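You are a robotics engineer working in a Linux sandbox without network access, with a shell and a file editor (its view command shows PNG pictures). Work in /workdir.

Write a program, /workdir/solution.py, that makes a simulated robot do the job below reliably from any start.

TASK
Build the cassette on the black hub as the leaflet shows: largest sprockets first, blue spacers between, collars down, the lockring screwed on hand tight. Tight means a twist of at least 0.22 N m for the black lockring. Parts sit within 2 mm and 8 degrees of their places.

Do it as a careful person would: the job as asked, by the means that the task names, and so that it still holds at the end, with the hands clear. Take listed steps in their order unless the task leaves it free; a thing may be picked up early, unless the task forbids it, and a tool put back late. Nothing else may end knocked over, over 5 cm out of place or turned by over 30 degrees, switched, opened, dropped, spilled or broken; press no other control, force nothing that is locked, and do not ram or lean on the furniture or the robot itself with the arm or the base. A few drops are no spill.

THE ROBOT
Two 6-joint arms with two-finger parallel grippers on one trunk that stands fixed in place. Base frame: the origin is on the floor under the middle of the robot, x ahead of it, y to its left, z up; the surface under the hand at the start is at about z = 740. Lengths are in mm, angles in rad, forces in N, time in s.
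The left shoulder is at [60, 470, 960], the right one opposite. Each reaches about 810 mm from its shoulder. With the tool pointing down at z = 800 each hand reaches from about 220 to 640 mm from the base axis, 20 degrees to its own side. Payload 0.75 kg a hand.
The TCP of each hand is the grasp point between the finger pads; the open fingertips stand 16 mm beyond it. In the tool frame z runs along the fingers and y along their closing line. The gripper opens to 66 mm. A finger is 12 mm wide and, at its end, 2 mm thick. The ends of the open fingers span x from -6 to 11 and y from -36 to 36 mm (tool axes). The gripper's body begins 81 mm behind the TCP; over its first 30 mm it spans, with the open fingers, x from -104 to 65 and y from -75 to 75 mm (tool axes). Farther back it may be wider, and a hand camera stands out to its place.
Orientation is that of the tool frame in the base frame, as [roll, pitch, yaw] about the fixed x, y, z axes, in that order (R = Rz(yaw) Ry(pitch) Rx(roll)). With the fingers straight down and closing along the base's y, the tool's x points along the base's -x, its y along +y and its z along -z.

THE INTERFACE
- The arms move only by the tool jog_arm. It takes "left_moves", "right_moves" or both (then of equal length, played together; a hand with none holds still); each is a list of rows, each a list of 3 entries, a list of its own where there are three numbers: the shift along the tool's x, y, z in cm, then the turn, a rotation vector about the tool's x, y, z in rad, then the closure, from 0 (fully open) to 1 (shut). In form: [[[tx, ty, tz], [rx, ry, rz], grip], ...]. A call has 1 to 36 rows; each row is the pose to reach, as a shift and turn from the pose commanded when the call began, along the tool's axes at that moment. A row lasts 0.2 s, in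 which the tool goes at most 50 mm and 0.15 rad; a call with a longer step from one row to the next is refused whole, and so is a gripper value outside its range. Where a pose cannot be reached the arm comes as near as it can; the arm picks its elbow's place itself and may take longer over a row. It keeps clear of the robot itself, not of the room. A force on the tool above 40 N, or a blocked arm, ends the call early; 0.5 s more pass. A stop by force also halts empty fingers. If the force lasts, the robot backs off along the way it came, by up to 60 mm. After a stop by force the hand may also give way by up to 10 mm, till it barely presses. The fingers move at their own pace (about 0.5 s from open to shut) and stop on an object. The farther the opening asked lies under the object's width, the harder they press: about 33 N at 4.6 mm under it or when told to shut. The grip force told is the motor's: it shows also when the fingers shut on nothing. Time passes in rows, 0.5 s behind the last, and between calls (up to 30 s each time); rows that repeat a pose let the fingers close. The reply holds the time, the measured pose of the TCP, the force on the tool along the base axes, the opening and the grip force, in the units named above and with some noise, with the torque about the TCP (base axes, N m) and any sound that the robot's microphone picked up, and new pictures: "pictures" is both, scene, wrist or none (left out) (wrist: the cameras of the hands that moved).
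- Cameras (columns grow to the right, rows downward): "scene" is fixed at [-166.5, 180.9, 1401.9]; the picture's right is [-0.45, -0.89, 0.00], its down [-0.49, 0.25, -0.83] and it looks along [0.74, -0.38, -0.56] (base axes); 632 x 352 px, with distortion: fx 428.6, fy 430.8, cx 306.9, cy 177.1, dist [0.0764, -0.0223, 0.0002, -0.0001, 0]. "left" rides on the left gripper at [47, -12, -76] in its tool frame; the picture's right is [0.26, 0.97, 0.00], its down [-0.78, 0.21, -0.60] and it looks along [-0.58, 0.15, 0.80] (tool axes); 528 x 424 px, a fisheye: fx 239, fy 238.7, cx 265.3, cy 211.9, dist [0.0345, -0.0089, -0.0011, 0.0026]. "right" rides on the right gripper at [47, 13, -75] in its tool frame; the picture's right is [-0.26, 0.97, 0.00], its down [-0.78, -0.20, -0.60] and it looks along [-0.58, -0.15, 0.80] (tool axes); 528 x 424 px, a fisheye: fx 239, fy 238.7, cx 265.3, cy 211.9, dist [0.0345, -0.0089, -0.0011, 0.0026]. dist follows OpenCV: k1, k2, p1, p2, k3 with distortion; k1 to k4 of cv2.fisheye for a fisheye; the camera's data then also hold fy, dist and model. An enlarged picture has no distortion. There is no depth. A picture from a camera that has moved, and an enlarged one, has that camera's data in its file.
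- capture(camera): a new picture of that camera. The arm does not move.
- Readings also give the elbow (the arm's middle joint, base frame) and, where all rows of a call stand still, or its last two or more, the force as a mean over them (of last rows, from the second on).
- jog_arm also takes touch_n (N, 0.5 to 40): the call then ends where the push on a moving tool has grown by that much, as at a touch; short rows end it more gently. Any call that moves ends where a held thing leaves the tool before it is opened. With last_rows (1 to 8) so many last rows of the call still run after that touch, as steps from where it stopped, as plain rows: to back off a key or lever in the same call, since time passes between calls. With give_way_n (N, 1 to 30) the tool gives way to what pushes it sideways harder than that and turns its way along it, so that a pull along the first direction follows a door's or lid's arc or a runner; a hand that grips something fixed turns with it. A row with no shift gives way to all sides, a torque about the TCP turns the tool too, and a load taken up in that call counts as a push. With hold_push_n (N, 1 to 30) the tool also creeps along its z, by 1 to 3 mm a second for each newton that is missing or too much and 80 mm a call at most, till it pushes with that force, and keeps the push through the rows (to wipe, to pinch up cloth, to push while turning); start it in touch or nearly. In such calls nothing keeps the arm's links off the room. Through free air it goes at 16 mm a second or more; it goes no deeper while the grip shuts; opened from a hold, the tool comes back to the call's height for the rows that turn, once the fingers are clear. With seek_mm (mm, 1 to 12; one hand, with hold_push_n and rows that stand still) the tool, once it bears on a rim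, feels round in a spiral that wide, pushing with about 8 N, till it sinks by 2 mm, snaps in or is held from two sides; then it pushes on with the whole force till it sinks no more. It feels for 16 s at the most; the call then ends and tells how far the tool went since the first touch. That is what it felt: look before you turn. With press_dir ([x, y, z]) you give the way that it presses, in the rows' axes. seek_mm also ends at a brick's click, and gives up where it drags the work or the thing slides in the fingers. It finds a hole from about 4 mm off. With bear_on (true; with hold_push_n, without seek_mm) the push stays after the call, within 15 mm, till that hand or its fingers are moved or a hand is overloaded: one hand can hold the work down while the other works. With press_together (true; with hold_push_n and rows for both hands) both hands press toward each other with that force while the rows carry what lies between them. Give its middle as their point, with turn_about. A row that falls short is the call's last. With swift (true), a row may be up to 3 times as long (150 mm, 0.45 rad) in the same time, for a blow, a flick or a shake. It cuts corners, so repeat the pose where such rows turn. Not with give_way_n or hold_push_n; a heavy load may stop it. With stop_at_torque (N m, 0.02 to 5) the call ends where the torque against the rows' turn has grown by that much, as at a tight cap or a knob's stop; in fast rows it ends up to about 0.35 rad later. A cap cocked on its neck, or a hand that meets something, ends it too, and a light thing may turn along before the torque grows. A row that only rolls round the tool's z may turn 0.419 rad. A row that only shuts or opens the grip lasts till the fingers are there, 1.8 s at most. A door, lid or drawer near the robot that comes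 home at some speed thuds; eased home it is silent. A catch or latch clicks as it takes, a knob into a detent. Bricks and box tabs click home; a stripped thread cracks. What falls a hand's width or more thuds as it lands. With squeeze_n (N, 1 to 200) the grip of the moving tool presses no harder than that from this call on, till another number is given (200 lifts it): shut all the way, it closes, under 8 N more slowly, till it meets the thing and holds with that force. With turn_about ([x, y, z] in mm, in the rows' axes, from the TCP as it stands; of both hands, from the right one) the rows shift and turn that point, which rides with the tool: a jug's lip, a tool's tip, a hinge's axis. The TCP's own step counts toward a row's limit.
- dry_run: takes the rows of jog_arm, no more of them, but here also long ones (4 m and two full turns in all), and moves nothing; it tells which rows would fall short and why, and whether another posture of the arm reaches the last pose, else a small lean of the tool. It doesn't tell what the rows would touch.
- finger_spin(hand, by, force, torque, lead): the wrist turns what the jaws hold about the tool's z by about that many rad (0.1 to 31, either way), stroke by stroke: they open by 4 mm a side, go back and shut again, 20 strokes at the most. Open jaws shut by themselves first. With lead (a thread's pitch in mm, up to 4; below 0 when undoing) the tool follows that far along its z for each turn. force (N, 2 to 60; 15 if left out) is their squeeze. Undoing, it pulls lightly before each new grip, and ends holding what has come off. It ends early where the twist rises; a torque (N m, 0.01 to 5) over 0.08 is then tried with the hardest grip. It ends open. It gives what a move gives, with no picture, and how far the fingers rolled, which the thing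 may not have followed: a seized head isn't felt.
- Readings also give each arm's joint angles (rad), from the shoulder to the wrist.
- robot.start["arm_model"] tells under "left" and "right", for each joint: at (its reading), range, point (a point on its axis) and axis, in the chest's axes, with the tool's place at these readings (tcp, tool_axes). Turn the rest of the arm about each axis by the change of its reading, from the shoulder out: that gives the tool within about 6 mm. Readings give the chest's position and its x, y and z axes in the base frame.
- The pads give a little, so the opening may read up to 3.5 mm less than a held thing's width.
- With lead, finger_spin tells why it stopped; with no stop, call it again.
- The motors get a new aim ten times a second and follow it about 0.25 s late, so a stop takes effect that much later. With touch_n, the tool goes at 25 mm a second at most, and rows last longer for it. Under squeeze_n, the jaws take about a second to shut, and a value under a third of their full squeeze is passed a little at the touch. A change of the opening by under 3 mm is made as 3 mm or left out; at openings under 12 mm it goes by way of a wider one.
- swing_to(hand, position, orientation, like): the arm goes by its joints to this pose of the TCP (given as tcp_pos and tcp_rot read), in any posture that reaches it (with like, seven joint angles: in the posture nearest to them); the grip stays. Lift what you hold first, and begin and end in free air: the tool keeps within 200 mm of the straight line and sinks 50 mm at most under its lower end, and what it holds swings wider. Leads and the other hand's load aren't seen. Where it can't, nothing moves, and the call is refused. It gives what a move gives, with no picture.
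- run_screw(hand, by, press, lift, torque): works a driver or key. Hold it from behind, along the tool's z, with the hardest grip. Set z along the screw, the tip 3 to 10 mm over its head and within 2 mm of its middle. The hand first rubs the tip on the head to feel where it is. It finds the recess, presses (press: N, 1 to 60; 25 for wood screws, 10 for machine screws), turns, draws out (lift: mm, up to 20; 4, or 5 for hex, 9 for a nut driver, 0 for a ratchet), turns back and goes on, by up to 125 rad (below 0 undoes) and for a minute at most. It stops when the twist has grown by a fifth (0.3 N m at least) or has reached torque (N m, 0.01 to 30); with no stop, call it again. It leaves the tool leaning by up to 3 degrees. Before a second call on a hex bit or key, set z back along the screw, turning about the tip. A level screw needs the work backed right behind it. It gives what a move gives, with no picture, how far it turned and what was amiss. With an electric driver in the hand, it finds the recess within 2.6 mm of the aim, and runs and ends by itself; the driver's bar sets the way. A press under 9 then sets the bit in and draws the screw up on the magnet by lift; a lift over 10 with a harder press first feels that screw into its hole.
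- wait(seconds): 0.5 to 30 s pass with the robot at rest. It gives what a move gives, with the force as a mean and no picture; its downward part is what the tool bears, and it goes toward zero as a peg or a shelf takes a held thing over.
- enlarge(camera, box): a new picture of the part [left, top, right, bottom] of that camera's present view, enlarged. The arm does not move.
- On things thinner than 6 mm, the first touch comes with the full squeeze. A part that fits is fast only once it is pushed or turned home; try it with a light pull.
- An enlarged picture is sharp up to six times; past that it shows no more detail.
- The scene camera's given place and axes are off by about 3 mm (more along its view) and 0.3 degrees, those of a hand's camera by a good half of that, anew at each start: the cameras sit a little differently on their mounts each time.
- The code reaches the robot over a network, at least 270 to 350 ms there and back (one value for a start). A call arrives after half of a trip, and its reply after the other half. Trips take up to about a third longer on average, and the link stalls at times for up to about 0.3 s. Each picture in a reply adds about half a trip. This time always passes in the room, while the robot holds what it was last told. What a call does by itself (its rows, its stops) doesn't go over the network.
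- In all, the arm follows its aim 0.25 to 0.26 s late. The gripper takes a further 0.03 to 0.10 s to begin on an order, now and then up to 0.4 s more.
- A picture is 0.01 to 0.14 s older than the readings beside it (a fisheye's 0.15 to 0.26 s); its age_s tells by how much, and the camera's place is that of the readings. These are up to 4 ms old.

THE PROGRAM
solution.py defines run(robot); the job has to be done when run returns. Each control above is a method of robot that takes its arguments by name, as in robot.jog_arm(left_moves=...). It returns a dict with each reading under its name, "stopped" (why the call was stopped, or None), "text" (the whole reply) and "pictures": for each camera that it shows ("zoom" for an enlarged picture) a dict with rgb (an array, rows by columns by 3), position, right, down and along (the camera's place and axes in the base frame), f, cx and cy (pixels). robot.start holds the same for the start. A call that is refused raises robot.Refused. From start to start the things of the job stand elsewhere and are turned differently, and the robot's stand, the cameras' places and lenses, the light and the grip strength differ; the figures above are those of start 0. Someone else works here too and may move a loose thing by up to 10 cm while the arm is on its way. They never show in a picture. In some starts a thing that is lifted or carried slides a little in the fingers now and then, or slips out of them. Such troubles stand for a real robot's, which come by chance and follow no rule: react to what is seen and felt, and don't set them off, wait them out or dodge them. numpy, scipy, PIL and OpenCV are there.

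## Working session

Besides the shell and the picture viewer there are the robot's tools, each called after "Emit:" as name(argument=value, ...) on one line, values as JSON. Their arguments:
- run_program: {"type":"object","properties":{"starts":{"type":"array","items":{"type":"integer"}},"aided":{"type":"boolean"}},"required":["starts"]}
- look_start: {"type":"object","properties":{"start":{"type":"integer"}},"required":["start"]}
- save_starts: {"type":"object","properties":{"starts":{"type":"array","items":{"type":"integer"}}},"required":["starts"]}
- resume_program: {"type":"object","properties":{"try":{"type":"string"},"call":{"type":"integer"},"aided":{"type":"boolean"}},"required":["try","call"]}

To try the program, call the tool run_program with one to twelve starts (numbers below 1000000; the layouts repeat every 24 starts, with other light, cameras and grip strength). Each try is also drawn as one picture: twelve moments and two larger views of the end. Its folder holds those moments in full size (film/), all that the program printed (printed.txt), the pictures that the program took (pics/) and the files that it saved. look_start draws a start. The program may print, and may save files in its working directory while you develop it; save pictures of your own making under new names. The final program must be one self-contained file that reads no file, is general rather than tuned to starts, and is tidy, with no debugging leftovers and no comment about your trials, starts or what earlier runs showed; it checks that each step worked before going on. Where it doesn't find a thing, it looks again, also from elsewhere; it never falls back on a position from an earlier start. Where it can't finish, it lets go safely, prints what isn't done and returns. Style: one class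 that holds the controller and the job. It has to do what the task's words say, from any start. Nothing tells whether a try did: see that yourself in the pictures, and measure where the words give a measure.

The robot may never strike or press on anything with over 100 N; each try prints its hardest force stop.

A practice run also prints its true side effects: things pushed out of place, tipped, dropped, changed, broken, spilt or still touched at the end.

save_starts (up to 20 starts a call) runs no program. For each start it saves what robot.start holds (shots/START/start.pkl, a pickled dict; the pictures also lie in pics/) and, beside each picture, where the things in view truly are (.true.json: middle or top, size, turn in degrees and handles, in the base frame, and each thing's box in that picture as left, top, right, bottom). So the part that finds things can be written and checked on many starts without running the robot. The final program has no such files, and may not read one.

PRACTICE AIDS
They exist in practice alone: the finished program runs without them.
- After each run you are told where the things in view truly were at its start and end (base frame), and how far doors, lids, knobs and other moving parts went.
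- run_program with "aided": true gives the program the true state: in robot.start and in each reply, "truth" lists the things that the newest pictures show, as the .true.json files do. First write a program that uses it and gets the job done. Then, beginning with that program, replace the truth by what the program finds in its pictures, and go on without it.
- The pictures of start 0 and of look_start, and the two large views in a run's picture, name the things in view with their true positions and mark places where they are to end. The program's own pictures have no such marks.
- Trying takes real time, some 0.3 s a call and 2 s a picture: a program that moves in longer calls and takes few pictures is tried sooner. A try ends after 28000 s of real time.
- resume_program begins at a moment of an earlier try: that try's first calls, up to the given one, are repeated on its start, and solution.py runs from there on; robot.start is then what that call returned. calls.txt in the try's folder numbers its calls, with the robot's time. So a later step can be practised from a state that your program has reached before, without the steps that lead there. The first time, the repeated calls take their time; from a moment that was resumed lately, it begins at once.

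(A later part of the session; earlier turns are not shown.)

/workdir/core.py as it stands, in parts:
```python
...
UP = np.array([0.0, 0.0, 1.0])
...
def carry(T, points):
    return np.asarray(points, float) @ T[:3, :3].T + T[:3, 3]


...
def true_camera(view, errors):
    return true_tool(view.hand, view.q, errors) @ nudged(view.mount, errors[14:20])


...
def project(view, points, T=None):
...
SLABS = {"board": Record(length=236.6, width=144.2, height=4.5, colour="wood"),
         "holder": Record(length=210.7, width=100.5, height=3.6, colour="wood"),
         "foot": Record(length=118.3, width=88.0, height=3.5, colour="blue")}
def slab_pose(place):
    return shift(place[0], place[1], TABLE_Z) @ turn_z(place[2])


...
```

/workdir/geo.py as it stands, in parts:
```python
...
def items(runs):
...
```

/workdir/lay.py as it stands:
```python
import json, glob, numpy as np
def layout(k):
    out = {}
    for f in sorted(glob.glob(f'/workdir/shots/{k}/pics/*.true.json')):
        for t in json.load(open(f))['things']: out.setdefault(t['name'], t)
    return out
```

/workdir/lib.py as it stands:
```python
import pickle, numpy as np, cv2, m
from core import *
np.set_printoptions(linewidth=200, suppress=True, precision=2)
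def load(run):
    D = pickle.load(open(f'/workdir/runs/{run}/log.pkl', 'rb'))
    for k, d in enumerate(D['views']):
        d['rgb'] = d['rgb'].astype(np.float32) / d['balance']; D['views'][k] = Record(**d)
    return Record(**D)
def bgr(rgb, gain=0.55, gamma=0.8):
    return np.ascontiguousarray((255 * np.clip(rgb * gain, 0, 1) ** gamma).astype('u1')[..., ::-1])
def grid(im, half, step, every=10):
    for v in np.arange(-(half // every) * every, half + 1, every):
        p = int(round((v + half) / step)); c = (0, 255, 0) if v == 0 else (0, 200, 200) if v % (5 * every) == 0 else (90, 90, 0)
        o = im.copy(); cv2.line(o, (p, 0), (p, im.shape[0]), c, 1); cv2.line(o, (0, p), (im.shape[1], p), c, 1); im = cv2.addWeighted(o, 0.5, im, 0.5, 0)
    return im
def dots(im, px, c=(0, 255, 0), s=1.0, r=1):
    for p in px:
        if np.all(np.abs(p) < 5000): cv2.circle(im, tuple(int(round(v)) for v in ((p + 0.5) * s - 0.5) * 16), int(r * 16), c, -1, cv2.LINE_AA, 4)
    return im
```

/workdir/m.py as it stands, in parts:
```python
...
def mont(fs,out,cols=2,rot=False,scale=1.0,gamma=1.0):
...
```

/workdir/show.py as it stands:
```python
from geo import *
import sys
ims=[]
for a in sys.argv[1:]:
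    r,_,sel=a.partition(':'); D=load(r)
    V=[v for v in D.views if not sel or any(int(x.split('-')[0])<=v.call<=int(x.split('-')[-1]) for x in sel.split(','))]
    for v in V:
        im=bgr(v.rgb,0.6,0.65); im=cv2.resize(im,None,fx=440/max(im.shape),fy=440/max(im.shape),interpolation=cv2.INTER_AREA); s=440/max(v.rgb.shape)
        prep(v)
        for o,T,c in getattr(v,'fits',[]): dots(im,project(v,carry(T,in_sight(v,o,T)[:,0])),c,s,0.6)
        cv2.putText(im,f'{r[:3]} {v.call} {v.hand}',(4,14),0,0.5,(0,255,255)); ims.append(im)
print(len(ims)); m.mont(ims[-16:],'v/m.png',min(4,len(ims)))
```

```bash
cd /workdir && cat runs/026*/dev.txt | cut -c1-170 | sed 's/np.float64//g'; cat runs/026*/printed.txt | tail; python3 show.py 026_start1
```

```text
ring [ 0.28 -0.13  4.35] [ 0.08 -0.11  0.12] 0.61 [40.61 40.47 57.53 -5.12 69.79  1.29]
ring [ 0.49 -1.07  4.33] [ 0.12 -0.05  0.12] 0.73 [ 36.51  46.68  45.7    6.71  82.1  -57.5 ]
start [ 1.08 -0.08 -0.45] ((-0.004723839760489168), (0.014222342129402604))
grip 37.8 17.7 ((-0.015094295798238132), (0.04672158842555091)) [4.4, 1.6, 2.4]
    33 [-0.08  0.05] [15.2, 10.3, 2.3] [ 0.01 -0.77 -1.02] [ 0.16 -2.72  0.38 -0.04 -0.67  0.11] 37.8 None
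    11 [-0.12 -0.06] [14.7, 11.8, 2.3] [-0.19 -1.02 -1.  ] [ 0.25 -2.43 -0.13 -0.29 -0.17  0.68] 37.8 None
    -11 [-0.09 -0.09] [-12.4, -11.6, 0.7] [-0.97 -1.29 -0.94] [ 0.27 -0.15 -0.44 -0.24  0.01  0.66] 37.8 None
    -33 [-0.11 -0.03] [-12.6, -14.0, -0.2] [-1.39 -1.25 -0.73] [ 0.21 -0.09 -0.59  0.06  0.13  0.27] 37.8 None
    -55 [-0.12 -0.06] [-13.3, -14.8, 0.5] [-1.93 -1.08 -0.41] [ 0.3   0.   -0.79 -0.11  0.3   0.65] 37.8 None
start [1.44 0.01 0.89] ((0.06261589388570667), (-0.02261759525074221))
grip 37.8 15.9 ((0.05496145656670305), (-0.040580161406142484)) [-2.0, -0.5, 0.5]
    33 [-0.1  -0.01] [17.9, 13.9, 0.1] [ 0.09 -0.5   1.41] [ 0.18 -2.82  0.08 -0.27 -0.24  0.62] 37.8 None
    11 [-0.1  -0.06] [12.0, 9.5, 0.5] [ 0.02 -0.82  1.57] [ 0.24 -2.77  0.02 -0.32 -0.17  0.57] 37.8 None
    -11 [-0.06 -0.  ] [-6.6, -8.6, 0.1] [-0.63 -1.48  1.77] [ 0.3  -0.32 -0.64 -0.22  0.37  0.55] 37.8 None
    -33 [-0.11 -0.03] [-9.1, -11.3, -0.1] [-1.22 -1.45  1.86] [ 0.29 -0.3  -0.68 -0.04  0.36  0.3 ] 37.8 None
    -55 [-0.1  -0.04] [-13.0, -13.5, -0.6] [-1.87 -0.97  2.07] [ 0.41 -0.39 -0.47 -0.32  0.18  0.8 ] 37.8 None
start [1.18 0.53 1.72] ((-0.01609677078752185), (-0.013633179673982634))
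grip 37.8 16.5 ((-0.006839288745503762), (-0.02218188553796848)) [-0.9, -0.1, 0.3]
    33 [-0.11 -0.04] [14.7, 9.9, 2.7] [ 1.21 -0.76  1.79] [ 0.19 -3.09  0.52 -0.05 -0.88  0.43] 37.8 None
    11 [-0.06 -0.01] [14.9, 11.5, 1.8] [ 0.8  -1.14  2.07] [ 0.27 -3.03  0.44 -0.27 -0.77  0.54] 37.8 None
    -11 [-0.07 -0.02] [-12.6, -12.0, 0.8] [ 0.03 -1.41  1.81] [ 0.32 -0.41 -0.48 -0.35  0.02  0.47] 37.8 None
    -33 [-0.1  0. ] [-12.2, -13.0, -0.3] [-0.07 -1.    2.01] [ 0.29 -0.37 -0.56 -0.38  0.08  0.62] 37.8 None
    -55 [-0.12 -0.01] [-12.9, -13.8, -0.2] [-0.68 -0.91  2.33] [ 0.26 -0.01 -1.34 -0.14  0.82  0.52] 37.8 None
ring [ 0.27 -1.26  3.21] [ 0.12 -0.04  0.12] 0.71 [ 36.49  46.51  46.19   6.91  81.82 -57.67]
start [ 1.23  0.67 -0.82] ((0.050797064550178336), (-0.025538847570597212))
grip 37.8 16.1 ((0.04484486781048085), (-0.04060970241272983)) [-7.1, -5.1, 0.4]
    33 [-0.12  0.02] [14.1, 9.6, 2.9] [ 1.54 -1.   -1.06] [ 0.3  -2.52 -0.05 -0.16 -0.56  0.65] 37.8 None
    11 [-0.04  0.02] [12.6, 8.5, 2.6] [ 1.26 -1.2  -0.75] [ 0.29 -2.49 -0.07 -0.26 -0.61  0.71] 37.8 None
    -11 [-0.07 -0.03] [-13.5, -14.1, 1.2] [ 0.57 -1.61 -0.57] [ 0.22 -0.1  -0.62 -0.07 -0.21  0.36] 37.8 None
    -33 [-0.12 -0.08] [-15.5, -14.6, 0.9] [-0.33 -1.72 -0.41] [ 0.29 -0.01 -0.8  -0.27  0.06  0.72] 37.8 None
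    -55 [-0.16 -0.1 ] [-14.6, -15.3, 0.3] [-0.84 -1.35  0.07] [ 0.28  0.05 -0.99 -0.24  0.28  0.73] 37.8 None
start [1.02 0.67 1.48] ((0.030154190628565794), (-0.04039211829026436))
grip 37.8 16.9 ((-0.0004176840298435621), (-0.007818709876165281)) [0.1, 0.5, 0.0]
    33 [-0.09  0.05] [18.6, 14.0, -0.1] [ 0.08 -0.71  1.6 ] [ 0.15 -2.69 -0.22 -0.17  0.13  0.41] 37.8 None
    11 [-0.1  -0.06] [15.0, 11.6, -0.7] [-0.12 -1.07  1.95] [ 0.19 -2.78 -0.04 -0.12 -0.    0.6 ] 37.8 None
    -11 [-0.11 -0.09] [-9.0, -9.8, 0.3] [-0.82 -1.59  1.89] [ 0.33 -0.27 -0.77 -0.26  0.57  0.89] 37.8 None
    -33 [-0.11 -0.07] [-11.1, -11.0, -0.2] [-1.35 -1.56  2.21] [ 0.41 -0.17 -0.97 -0.34  0.72  0.85] 37.8 None
    -55 [-0.13 -0.11] [-11.0, -12.5, -0.4] [-1.99 -1.34  2.56] [ 0.44  0.04 -1.39 -0.25  1.    0.69] 37.8 None
start [1.14 0.01 0.86] ((0.0486771424304125), (-0.029453831861247996))
grip 37.8 16.0 ((-0.0068741854734685), (0.01660241148133028)) [2.6, 1.9, 0.1]
    33 [-0.05  0.1 ] [17.2, 12.0, 0.7] [-0.24 -0.63  1.21] [ 0.1  -2.99  0.47 -0.03 -0.55  0.22] 37.8 None
    11 [-0.08 -0.05] [11.7, 9.1, -1.5] [-0.5  -1.2   1.38] [ 0.2  -2.98  0.49 -0.1  -0.52  0.43] 37.8 None
    -11 [-0.11 -0.07] [-8.1, -9.1, 1.0] [-1.18 -1.56  1.3 ] [ 0.23 -0.38 -0.44  0.04  0.26  0.27] 37.8 None
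    -33 [-0.07 -0.03] [-8.7, -11.5, -0.3] [-1.69 -1.54  1.47] [ 0.29 -0.22 -0.76  0.03  0.5   0.48] 37.8 None
    -55 [-0.13 -0.07] [-10.8, -14.0, -0.6] [-2.37 -1.28  1.92] [ 0.4  -0.16 -0.89 -0.12  0.55  0.57] 37.8 None
ring [ 0.43 -1.37  2.43] [ 0.02 -0.07  0.12] 0.73 [ 36.6   46.92  45.98   6.88  81.57 -57.55]
start [ 0.25 -0.02  1.63] ((-0.00929137607675892), (-0.03622291409864876))
grip 37.8 16.5 ((0.032319699662215415), (-0.018701049612640668)) [-0.8, -0.2, 0.2]
    33 [-0.1 -0. ] [15.6, 11.0, 1.2] [ 0.39 -0.99  1.78] [ 0.23 -3.04  0.42 -0.26 -0.55  0.61] 37.8 None
    11 [-0.09 -0.01] [17.5, 13.2, 0.9] [ 0.1  -1.28  1.99] [ 0.27 -2.9   0.2  -0.27 -0.32  0.64] 37.8 None
    -11 [-0.09 -0.03] [-6.7, -8.7, 0.1] [-0.72 -1.65  1.54] [ 0.32 -0.29 -0.65 -0.23  0.38  0.59] 37.8 None
    -33 [-0.13 -0.07] [-9.1, -11.6, -0.1] [-1.43 -1.71  2.04] [ 0.39 -0.24 -0.81 -0.25  0.53  0.75] 37.8 None
    -55 [-0.13 -0.07] [-11.1, -13.7, -0.8] [-2.   -1.33  2.12] [ 0.35 -0.04 -1.19 -0.03  0.77  0.33] 37.8 None
start [0.33 0.73 0.74] ((0.00251219590546725), (0.011603546211055232))
grip 37.8 16.1 ((-0.05312618768752512), (0.017386257154741402)) [6.9, 3.7, 0.2]
    33 [-0.12  0.03] [16.7, 11.4, 2.6] [ 0.37 -1.11  0.62] [ 0.16 -2.83  0.27  0.03 -0.45  0.2 ] 37.8 None
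    11 [-0.07 -0.  ] [13.1, 9.1, 0.6] [ 0.2  -1.35  0.82] [ 0.24 -2.79  0.21 -0.13 -0.46  0.41] 37.8 None
    -11 [-0.11 -0.03] [-10.8, -12.2, -0.4] [-0.67 -1.44  0.83] [ 0.27 -0.18 -0.74 -0.16  0.41  0.41] 37.8 None
    -33 [-0.09 -0.03] [-11.8, -13.4, 0.3] [-1.38 -1.38  1.25] [ 0.34 -0.35 -0.43 -0.24  0.12  0.42] 37.8 None
    -55 [-0.09  0.  ] [-14.3, -16.1, 0.3] [-1.84 -1.04  1.49] [ 0.29 -0.14 -0.89  0.01  0.49  0.33] 37.8 None
start [1.27 0.98 1.82] ((-0.016433865992593603), (-0.03738825990122865))
grip 38.2 16.1 ((-0.07485822599602426), (0.00700194845183777)) [7.6, 5.0, -0.3]
    33 [-0.14 -0.03] [15.3, 11.1, 1.7] [ 1.76 -0.78  2.12] [ 0.28 -2.71 -0.32 -0.28 -0.12  0.61] 38.2 None
    11 [-0.1  -0.04] [14.9, 10.7, 1.8] [ 1.44 -1.32  2.2 ] [ 0.29 -2.71 -0.23 -0.26 -0.21  0.56] 38.2 None
    -11 [-0.07 -0.04] [-14.1, -15.1, 0.2] [ 0.52 -1.69  2.32] [ 0.3  -0.54 -0.31 -0.25 -0.27  0.53] 38.2 None
    -33 [-0.13 -0.04] [-11.7, -12.2, -0.3] [-0.11 -1.5   2.4 ] [ 0.25 -0.14 -1.11 -0.06  0.58  0.19] 38.2 None
    -55 [-0.15 -0.07] [-10.8, -14.1, 0.2] [-0.68 -1.2   2.83] [ 0.31 -0.2  -1.03 -0.23  0.51  0.61] 38.2 None
ring [ 0.04 -1.13  1.5 ] [0.09 0.02 0.12] 0.71 [ 36.58  46.7   46.49   7.02  81.26 -57.79]
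start [0.4  1.01 1.07] ((0.02756770809959469), (-0.010141045010833913))
grip 38.2 16.0 ((0.009841011240924786), (-0.002776885778416174)) [0.0, 1.2, 1.0]
    33 [-0.15 -0.03] [14.1, 10.6, 2.8] [ 0.55 -0.78  1.08] [ 0.21 -2.82  0.12 -0.22 -0.37  0.48] 38.2 None
    11 [-0.07 -0.03] [14.8, 11.9, 1.7] [ 0.14 -1.3   1.18] [ 0.29 -2.84  0.23 -0.33 -0.44  0.59] 38.2 None
    -11 [-0.09 -0.06] [-9.3, -11.0, 1.1] [-0.42 -1.56  1.08] [ 0.29 -0.22 -0.71 -0.19  0.32  0.39] 38.2 None
    -33 [-0.2  -0.14] [-12.3, -14.1, -0.8] [-0.54 -1.69  1.32] [ 0.31 -0.08 -0.99 -0.19  0.45  1.  ] 38.2 None
    -55 [-0.4  -0.32] [-13.7, -15.6, -0.2] [-1.44 -1.22  1.73] [ 0.25 -0.27 -0.71  0.09  0.22  1.42] 37.8 None
start [1.33 0.73 2.39] ((-0.013417419868273566), (0.007061290067582398))
grip 37.8 16.0 ((0.003251715932229439), (0.015797125718687233)) [1.7, 1.5, -0.1]
    33 [-0.39 -0.29] [18.6, 13.2, 0.4] [-0.48 -0.29  2.82] [ 0.1  -3.09  0.33 -0.24 -0.28  1.63] 38.2 None
    11 [-0.22 -0.18] [16.1, 11.7, 0.9] [-1.1  -0.98  2.96] [ 0.19 -3.06  0.31 -0.2  -0.03  1.3 ] 37.8 None
    -11 [-0.21 -0.2 ] [-5.7, -8.3, 0.1] [-0.31 -1.54  2.85] [ 0.3  -0.5  -0.5  -0.22  0.23  1.28] 38.2 None
    -33 [-0.3  -0.25] [-13.5, -15.0, -0.5] [-0.03 -1.47  3.08] [ 0.25 -0.49 -0.57 -0.09  0.07  1.09] 37.8 None
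    -55 [-0.3  -0.29] [-5.0, -7.8, -0.4] [-0.95 -1.4   3.91] [ 0.28 -0.45 -0.78  0.04  0.31  0.79] 37.8 None
start [0.91 0.23 1.74] ((0.07213862024616385), (0.0007553542758422548))
grip 37.8 15.9 ((0.12110634475889964), (0.0009342505274472728)) [-13.5, -8.6, -2.5]
    33 [-0.45 -0.34] [17.4, 12.0, 0.5] [-0.3  -0.58  1.99] [ 0.15 -2.94  0.19 -0.26 -0.2   1.9 ] 38.2 None
    11 [-0.23 -0.17] [16.4, 12.3, 0.6] [-0.52 -1.04  2.2 ] [ 0.14 -2.85  0.05 -0.    0.03  1.1 ] 37.8 None
    -11 [-0.23 -0.2 ] [-8.3, -9.6, -0.7] [ 0.41 -1.72  2.16] [ 0.32 -0.13 -1.11 -0.28  0.62  1.39] 38.2 None
    -33 [-0.35 -0.28] [-11.7, -14.2, -0.9] [ 0.11 -1.8   2.66] [ 0.27 -0.13 -1.18 -0.09  0.58  1.3 ] 37.8 None
    -55 [-0.37 -0.27] [-12.9, -15.6, -0.7] [-1.09 -1.13  3.27] [ 0.22 -0.24 -1.09  0.17  0.64  1.18] 37.8 None
ring [ 0.16 -1.06  1.05] [ 0.07 -0.03  0.12] 0.74 [ 36.48  46.79  46.55   7.01  81.14 -57.66]
start [1.23 0.24 1.55] ((0.041006292042170066), (-0.023133283620179697))
grip 37.8 16.3 ((-0.03154400872815303), (-0.06631461642096131)) [0.4, 0.3, 0.2]
    33 [-0.39 -0.29] [17.0, 13.5, 0.8] [-1.19 -0.37  1.96] [ 0.12 -3.26  0.84 -0.35 -0.71  1.68] 38.2 None
    11 [-0.25 -0.21] [15.1, 10.4, 0.0] [-0.96 -0.73  2.38] [ 0.07 -3.04  0.41  0.1  -0.24  0.98] 37.8 None
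    -11 [-0.22 -0.2 ] [-9.1, -9.7, 0.2] [-0.19 -1.65  2.25] [ 0.35 -0.27 -0.84 -0.36  0.51  1.2 ] 38.2 None
    -33 [-0.35 -0.28] [-13.4, -14.6, 0.1] [-0.64 -1.54  2.69] [ 0.32 -0.36 -0.72 -0.18  0.33  1.11] 37.8 None
    -55 [-0.36 -0.31] [-8.5, -10.9, -0.2] [-1.29 -1.29  3.3 ] [ 0.3  -0.4  -0.75  0.02  0.33  1.04] 37.8 None
start [1.04 0.69 1.45] ((0.022021919662444975), (-0.03661185491218544))
grip 37.8 18.1 ((0.014569361787783269), (-0.06554260658688463)) [-9.8, -7.2, -1.9]
    33 [-0.41 -0.35] [19.6, 15.5, 0.3] [-2.51 -0.22  2.46] [-0.01 -3.16  0.57 -0.26 -0.09  1.72] 38.2 None
    11 [-0.23 -0.18] [16.9, 12.5, 1.3] [-1.15 -0.81  2.15] [ 0.08 -2.96  0.28  0.09 -0.06  0.93] 37.8 None
    -11 [-0.23 -0.2 ] [-12.1, -12.6, 0.4] [-0.01 -1.35  2.05] [ 0.25 -0.44 -0.47 -0.15  0.04  1.04] 38.2 None
    -33 [-0.31 -0.28] [-10.9, -13.5, 0.2] [-1.09 -1.4   2.96] [ 0.39 -0.72 -0.04 -0.38 -0.21  1.59] 37.8 None
    -55 [-0.36 -0.32] [-12.8, -14.9, 0.1] [-1.83 -1.    3.58] [ 0.31 -0.58 -0.45  0.08  0.21  1.31] 37.8 None
start [ 0.45 -0.14  3.05] ((0.021224116952844277), (-0.03937766015873121))
grip 37.8 15.7 ((0.02506641197368962), (-0.08209067389262957)) [-10.7, -7.7, -1.2]
    33 [-0.4  -0.33] [17.2, 13.0, 1.2] [-0.98 -0.36  3.02] [ 0.07 -3.07  0.28 -0.22 -0.07  1.59] 38.2 None
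    11 [-0.21 -0.16] [16.3, 11.8, -0.7] [-0.16 -0.84  3.  ] [ 0.12 -2.96  0.12  0.01 -0.08  1.08] 38.2 None
    -11 [-0.23 -0.22] [-9.1, -9.8, -0.3] [ 0.14 -1.39  2.53] [ 0.31 -0.44 -0.55 -0.33  0.14  1.38] 38.2 None
    -33 [-0.29 -0.23] [-13.5, -14.9, -0.2] [-0.25 -1.36  3.25] [ 0.29 -0.58 -0.41 -0.19 -0.01  1.12] 37.8 None
    -55 [-0.3  -0.29] [-4.9, -7.6, -0.5] [-1.25 -1.13  4.04] [ 0.35 -0.4  -0.87 -0.14  0.53  1.18] 37.8 None
ring [ 0.29 -1.21  1.23] [ 0.05 -0.06  0.12] 0.72 [ 36.51  46.95  46.28   6.99  81.16 -57.58]
start [ 0.7  -0.46  2.07] ((0.030376623425804525), (-0.03446625351536099))
grip 37.8 16.1 ((0.04012544208547744), (-0.08235224608503956)) [-13.4, -9.2, -2.5]
    33 [-0.38 -0.29] [17.8, 13.2, 1.3] [-0.56 -0.69  2.43] [ 0.16 -2.93  0.08 -0.34  0.02  1.51] 38.2 None
    11 [-0.26 -0.22] [11.5, 7.4, 0.5] [-1.37 -0.96  2.95] [ 0.08 -3.    0.2   0.12  0.18  1.21] 37.8 None
    -11 [-0.16 -0.13] [-6.7, -9.1, -0.4] [-0.62 -1.68  2.7 ] [ 0.32 -0.56 -0.35 -0.22  0.13  0.76] 38.2 None
    -33 [-0.28 -0.23] [-14.7, -14.7, 0.0] [-0.85 -1.47  3.09] [ 0.4  -0.58 -0.35 -0.4   0.05  1.13] 37.8 None
    -55 [-0.31 -0.23] [-14.3, -17.3, 1.0] [-1.3  -1.02  3.52] [ 0.34 -0.74 -0.11 -0.17 -0.17  1.22] 37.8 None
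start [ 0.15 -0.17  2.41] ((-0.014719045019606183), (0.04507136123770265))
grip 37.8 17.6 ((0.07085597894879268), (0.008259627400261158)) [-5.0, -2.7, -0.5]
    33 [-0.39 -0.31] [16.7, 12.2, 1.0] [-0.89 -0.46  2.78] [ 0.11 -3.24  0.64 -0.28 -0.48  1.49] 38.2 None
    11 [-0.26 -0.24] [12.1, 8.4, 0.7] [-0.96 -1.01  2.96] [ 0.14 -3.09  0.37 -0.05 -0.13  1.22] 37.8 None
    -11 [-0.25 -0.24] [-11.7, -12.5, 0.0] [-0.51 -1.62  2.73] [ 0.33 -0.59 -0.3  -0.27  0.05  1.28] 38.2 None
    -33 [-0.31 -0.26] [-12.1, -14.6, 0.4] [-1.79 -1.48  2.96] [ 0.37 -0.68 -0.14 -0.16  0.03  1.31] 37.8 None
    -55 [-0.39 -0.32] [-13.6, -16.1, -0.8] [-1.47 -1.02  3.47] [ 0.43 -0.63 -0.28 -0.37  0.02  1.67] 38.2 None
start [0.56 0.07 2.22] ((0.0699365952778554), (-0.008057461965606815))
grip 37.8 15.9 ((0.014815800834002957), (0.026038309923475514)) [2.9, 2.4, 0.3]
    33 [-0.36 -0.29] [17.9, 14.1, 1.0] [-1.24 -0.44  3.19] [ 0.07 -3.21  0.51 -0.26 -0.23  1.49] 38.2 None
    11 [-0.24 -0.18] [15.0, 11.6, 0.2] [-0.41 -0.8   2.89] [ 0.12 -3.21  0.63  0.01 -0.58  1.09] 37.8 None
    -11 [-0.22 -0.2 ] [-11.8, -13.2, 0.3] [-0.63 -1.62  2.74] [ 0.27 -0.57 -0.36 -0.07  0.14  1.01] 38.2 None
    -33 [-0.27 -0.2 ] [-11.4, -15.1, -0.8] [-0.12 -1.4   3.22] [ 0.27 -0.57 -0.42 -0.15 -0.04  1.19] 37.8 None
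    -55 [-0.26 -0.19] [-15.2, -16.3, 0.2] [-1.49 -0.96  3.84] [ 0.29 -0.87  0.04  0.05 -0.26  1.04] 37.8 None
ring [ 0.21 -1.23  1.25] [ 0.07 -0.08  0.12] 0.74 [ 36.52  47.08  45.99   6.93  81.41 -57.56]
16
```

View /workdir/v/m.png

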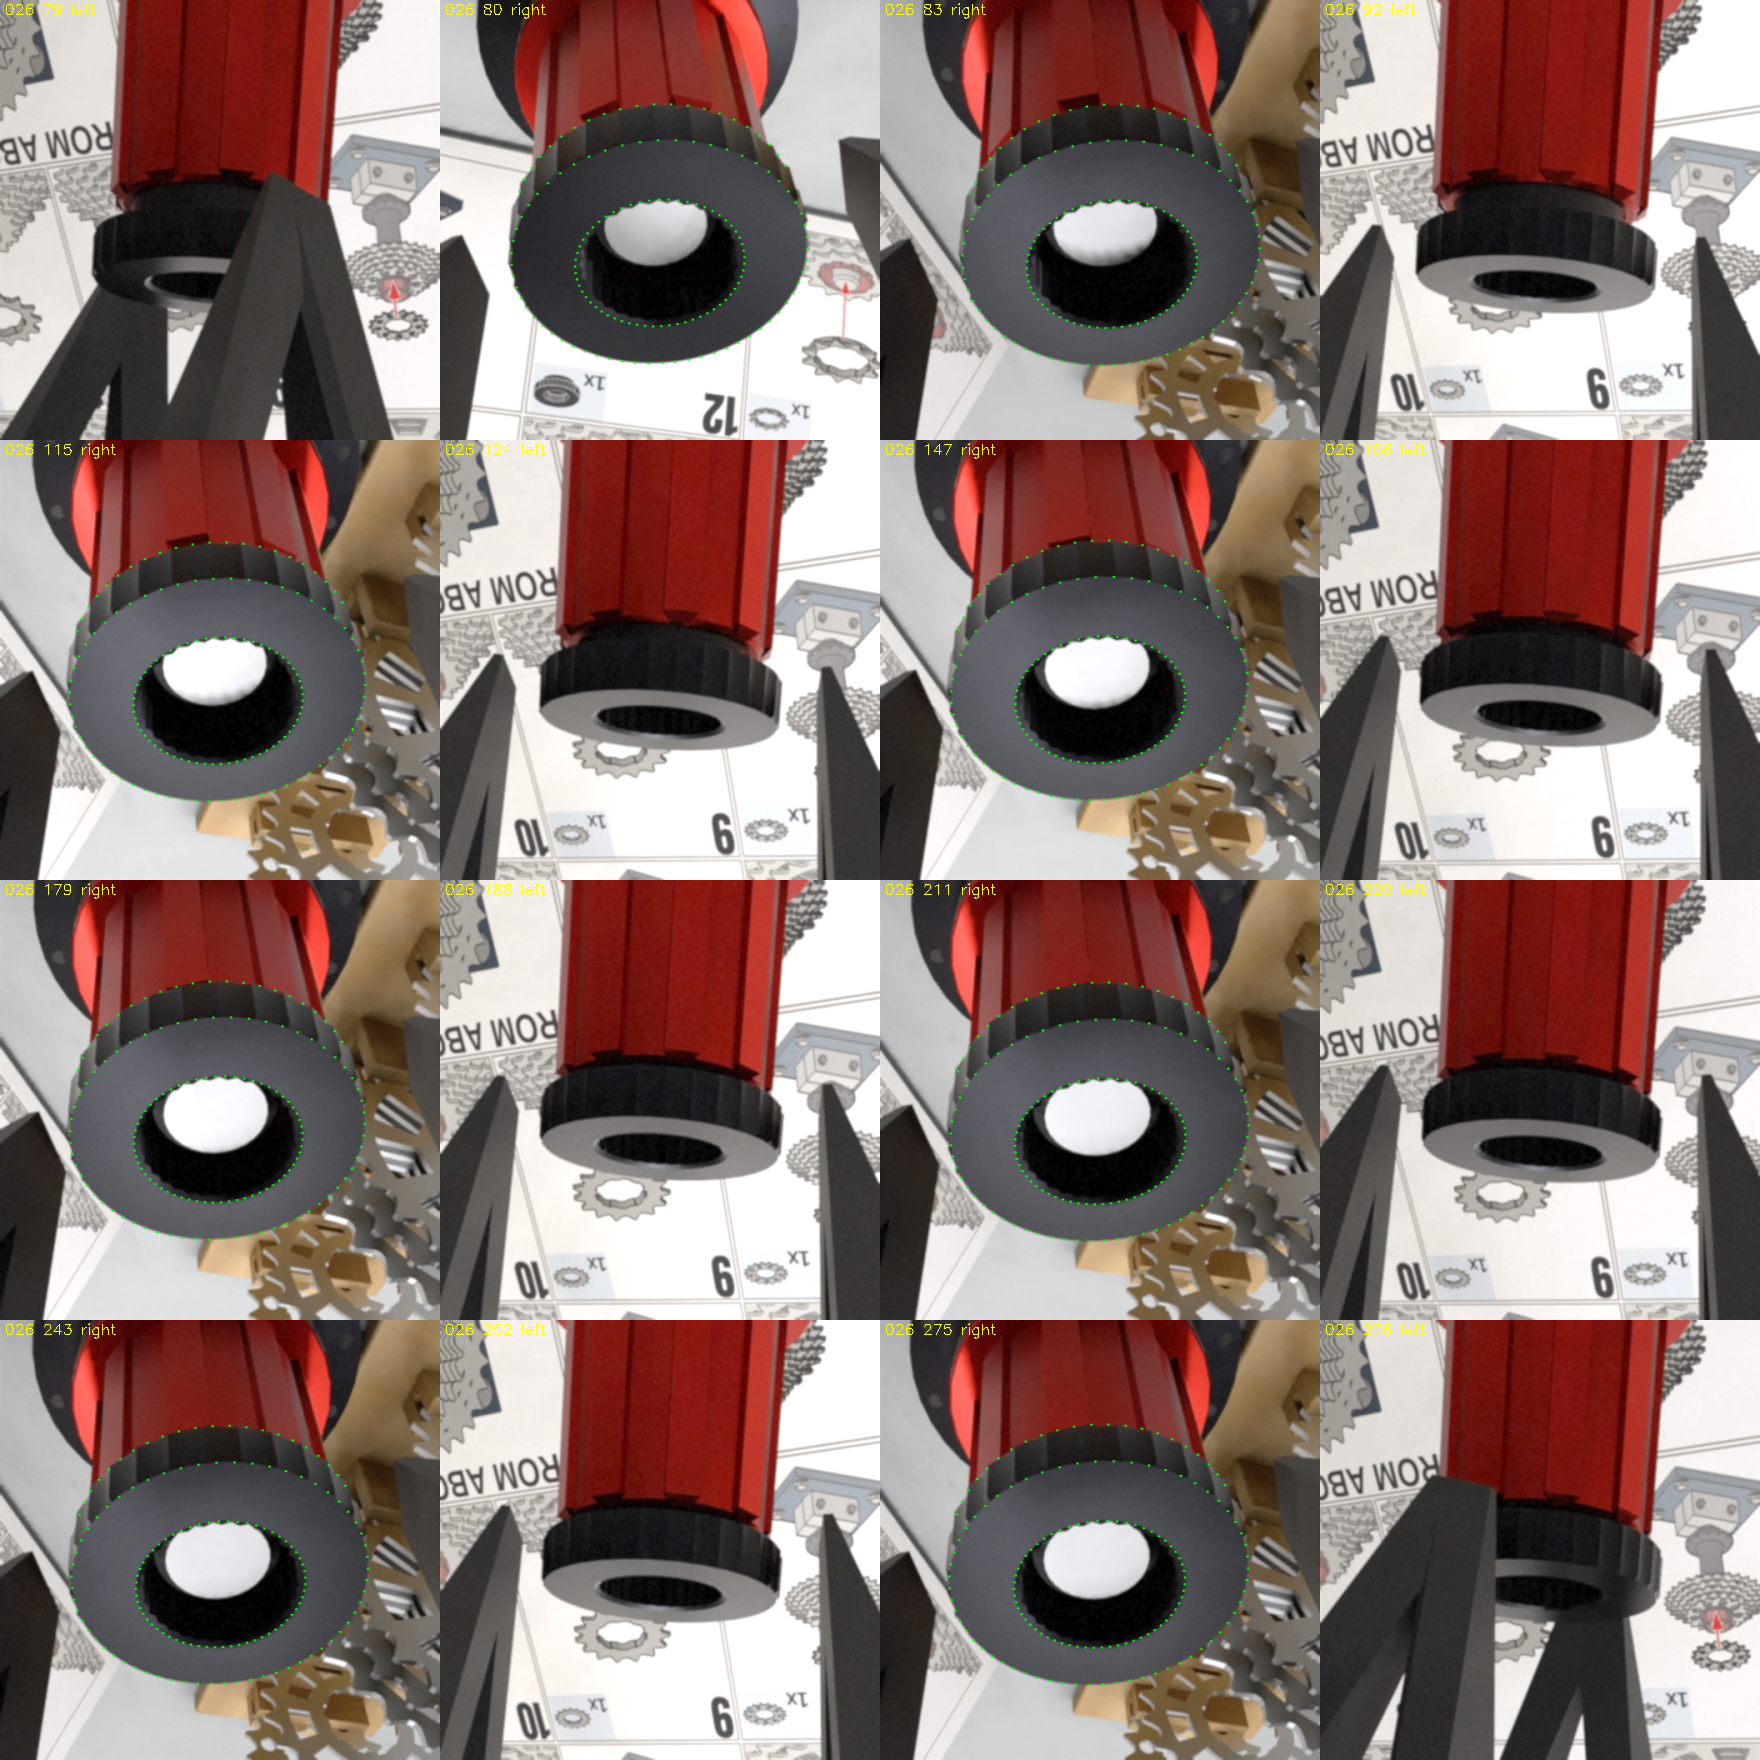

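```bash
cd /workdir && python3 - <<'E'
from geo import *
D=load('025_start1')
print([(i,v.call,v.hand,v.fisheye is not None) for i,v in enumerate(D.views)])
ims=[]
def box(im,v,T,lo,hi,s,c):
    P=np.array([[x,y,z] for x in (lo[0],hi[0]) for y in (lo[1],hi[1]) for z in (lo[2],hi[2])])
    for a in range(8):
        for b in range(a):
            if bin(a^b).count('1')==1:
                px=project(v,carry(T,P[a]+np.linspace(0,1,8)[:,None]*(P[b]-P[a])))
                cv2.polylines(im,[((px+.5)*s*16-8).astype(np.int32)],False,c,1,cv2.LINE_AA,4)
for v in [D.views[i] for i in (6,7,8,9,10,3)]:
    v.T=true_camera(v,D.errors[v.hand]); s=4
    name='holder' if v.hand=='left' else 'board'
    T=slab_pose(D.places[name]); im=cv2.resize(bgr(v.rgb),None,fx=s,fy=s,interpolation=cv2.INTER_CUBIC)
    S=SLABS[name]; box(im,v,T,(-S.length/2,-S.width/2,0),(S.length/2,S.width/2,S.height),s,(0,255,0))
    if name=='holder': box(im,v,T,(-90,-35,4),(90,35,38),s,(255,0,255))
    c=(project(v,T[:3,3]+20*UP)*s).astype(int); x0=np.clip(c[0]-440,0,im.shape[1]-880); y0=np.clip(c[1]-330,0,im.shape[0]-660)
    ims.append(im[y0:y0+660,x0:x0+880])
m.mont(ims,'v/m.png',2)
E
python3 - <<'E'
import json
from lay import *
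for k,t in layout(1).items(): print(k,{a:b for a,b in t.items() if a!='name'})
E
```

```text
[(0, 6, 'right', True), (1, 8, 'right', True), (2, 11, 'right', True), (3, 14, 'right', True), (4, 17, 'right', True), (5, 19, 'right', True), (6, 24, 'left', True), (7, 27, 'left', True), (8, 30, 'left', True), (9, 33, 'left', True), (10, 35, 'left', True), (11, 39, 'right', False), (12, 43, 'right', False), (13, 62, 'right', False), (14, 72, 'right', False), (15, 75, 'right', False), (16, 79, 'left', False), (17, 94, 'left', False), (18, 96, 'left', False), (19, 98, 'left', False), (20, 100, 'left', False), (21, 102, 'left', False), (22, 104, 'left', False)]
sprocket cluster {'centre': [441.0, 16.0, 812.0], 'size': [124.0, 122.0, 10.0], 'yaw': 62.0, 'tilt': 91, 'foot_top_z': [750.0, 874.0], 'box': [189, 165, 242, 232]}
blue spacer {'centre': [418.0, -252.0, 763.0], 'size': [42.0, 41.0, 3.0], 'yaw': -86.0, 'tilt': 0, 'foot_top_z': [762.0, 765.0], 'box': [70, 126, 92, 153]}
twenty-one-tooth sprocket {'centre': [477.0, 89.0, 794.0], 'size': [88.0, 86.0, 2.0], 'yaw': -28.0, 'tilt': 90, 'foot_top_z': [748.0, 840.0], 'box': [235, 197, 272, 241]}
nineteen-tooth sprocket {'centre': [421.0, -17.0, 790.0], 'size': [80.0, 78.0, 2.0], 'yaw': -28.0, 'tilt': 90, 'foot_top_z': [748.0, 831.0], 'box': [180, 152, 213, 194]}
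seventeen-tooth sprocket {'centre': [497.0, 124.0, 786.0], 'size': [72.0, 70.0, 2.0], 'yaw': -28.0, 'tilt': 90, 'foot_top_z': [749.0, 823.0], 'box': [254, 211, 284, 246]}
fifteen-tooth sprocket {'centre': [461.0, 53.0, 782.0], 'size': [63.0, 63.0, 4.0], 'yaw': -118.0, 'tilt': 89, 'foot_top_z': [750.0, 813.0], 'box': [222, 184, 248, 217]}
thirteen-tooth sprocket {'centre': [501.0, -246.0, 764.0], 'size': [55.0, 55.0, 4.0], 'yaw': -86.0, 'tilt': 0, 'foot_top_z': [762.0, 766.0]}
eleven-tooth sprocket {'centre': [423.0, -337.0, 764.0], 'size': [47.0, 47.0, 4.0], 'yaw': -86.0, 'tilt': 0, 'foot_top_z': [762.0, 766.0], 'box': [38, 122, 61, 152]}
black lockring {'centre': [513.0, -416.0, 757.0], 'size': [39.0, 39.0, 14.0], 'yaw': -86.0, 'tilt': 0, 'foot_top_z': [750.0, 764.0]}
sprocket holder {'centre': [460.0, 52.0, 759.0], 'size': [210.0, 100.0, 38.0], 'yaw': -118.0, 'tilt': 0, 'foot_top_z': [740.0, 778.0], 'box': [181, 131, 295, 236]}
peg board {'centre': [465.0, -334.0, 752.0], 'size': [236.0, 144.0, 24.0], 'yaw': -86.0, 'tilt': 0, 'foot_top_z': [740.0, 764.0], 'box': [10, 91, 112, 171]}
```

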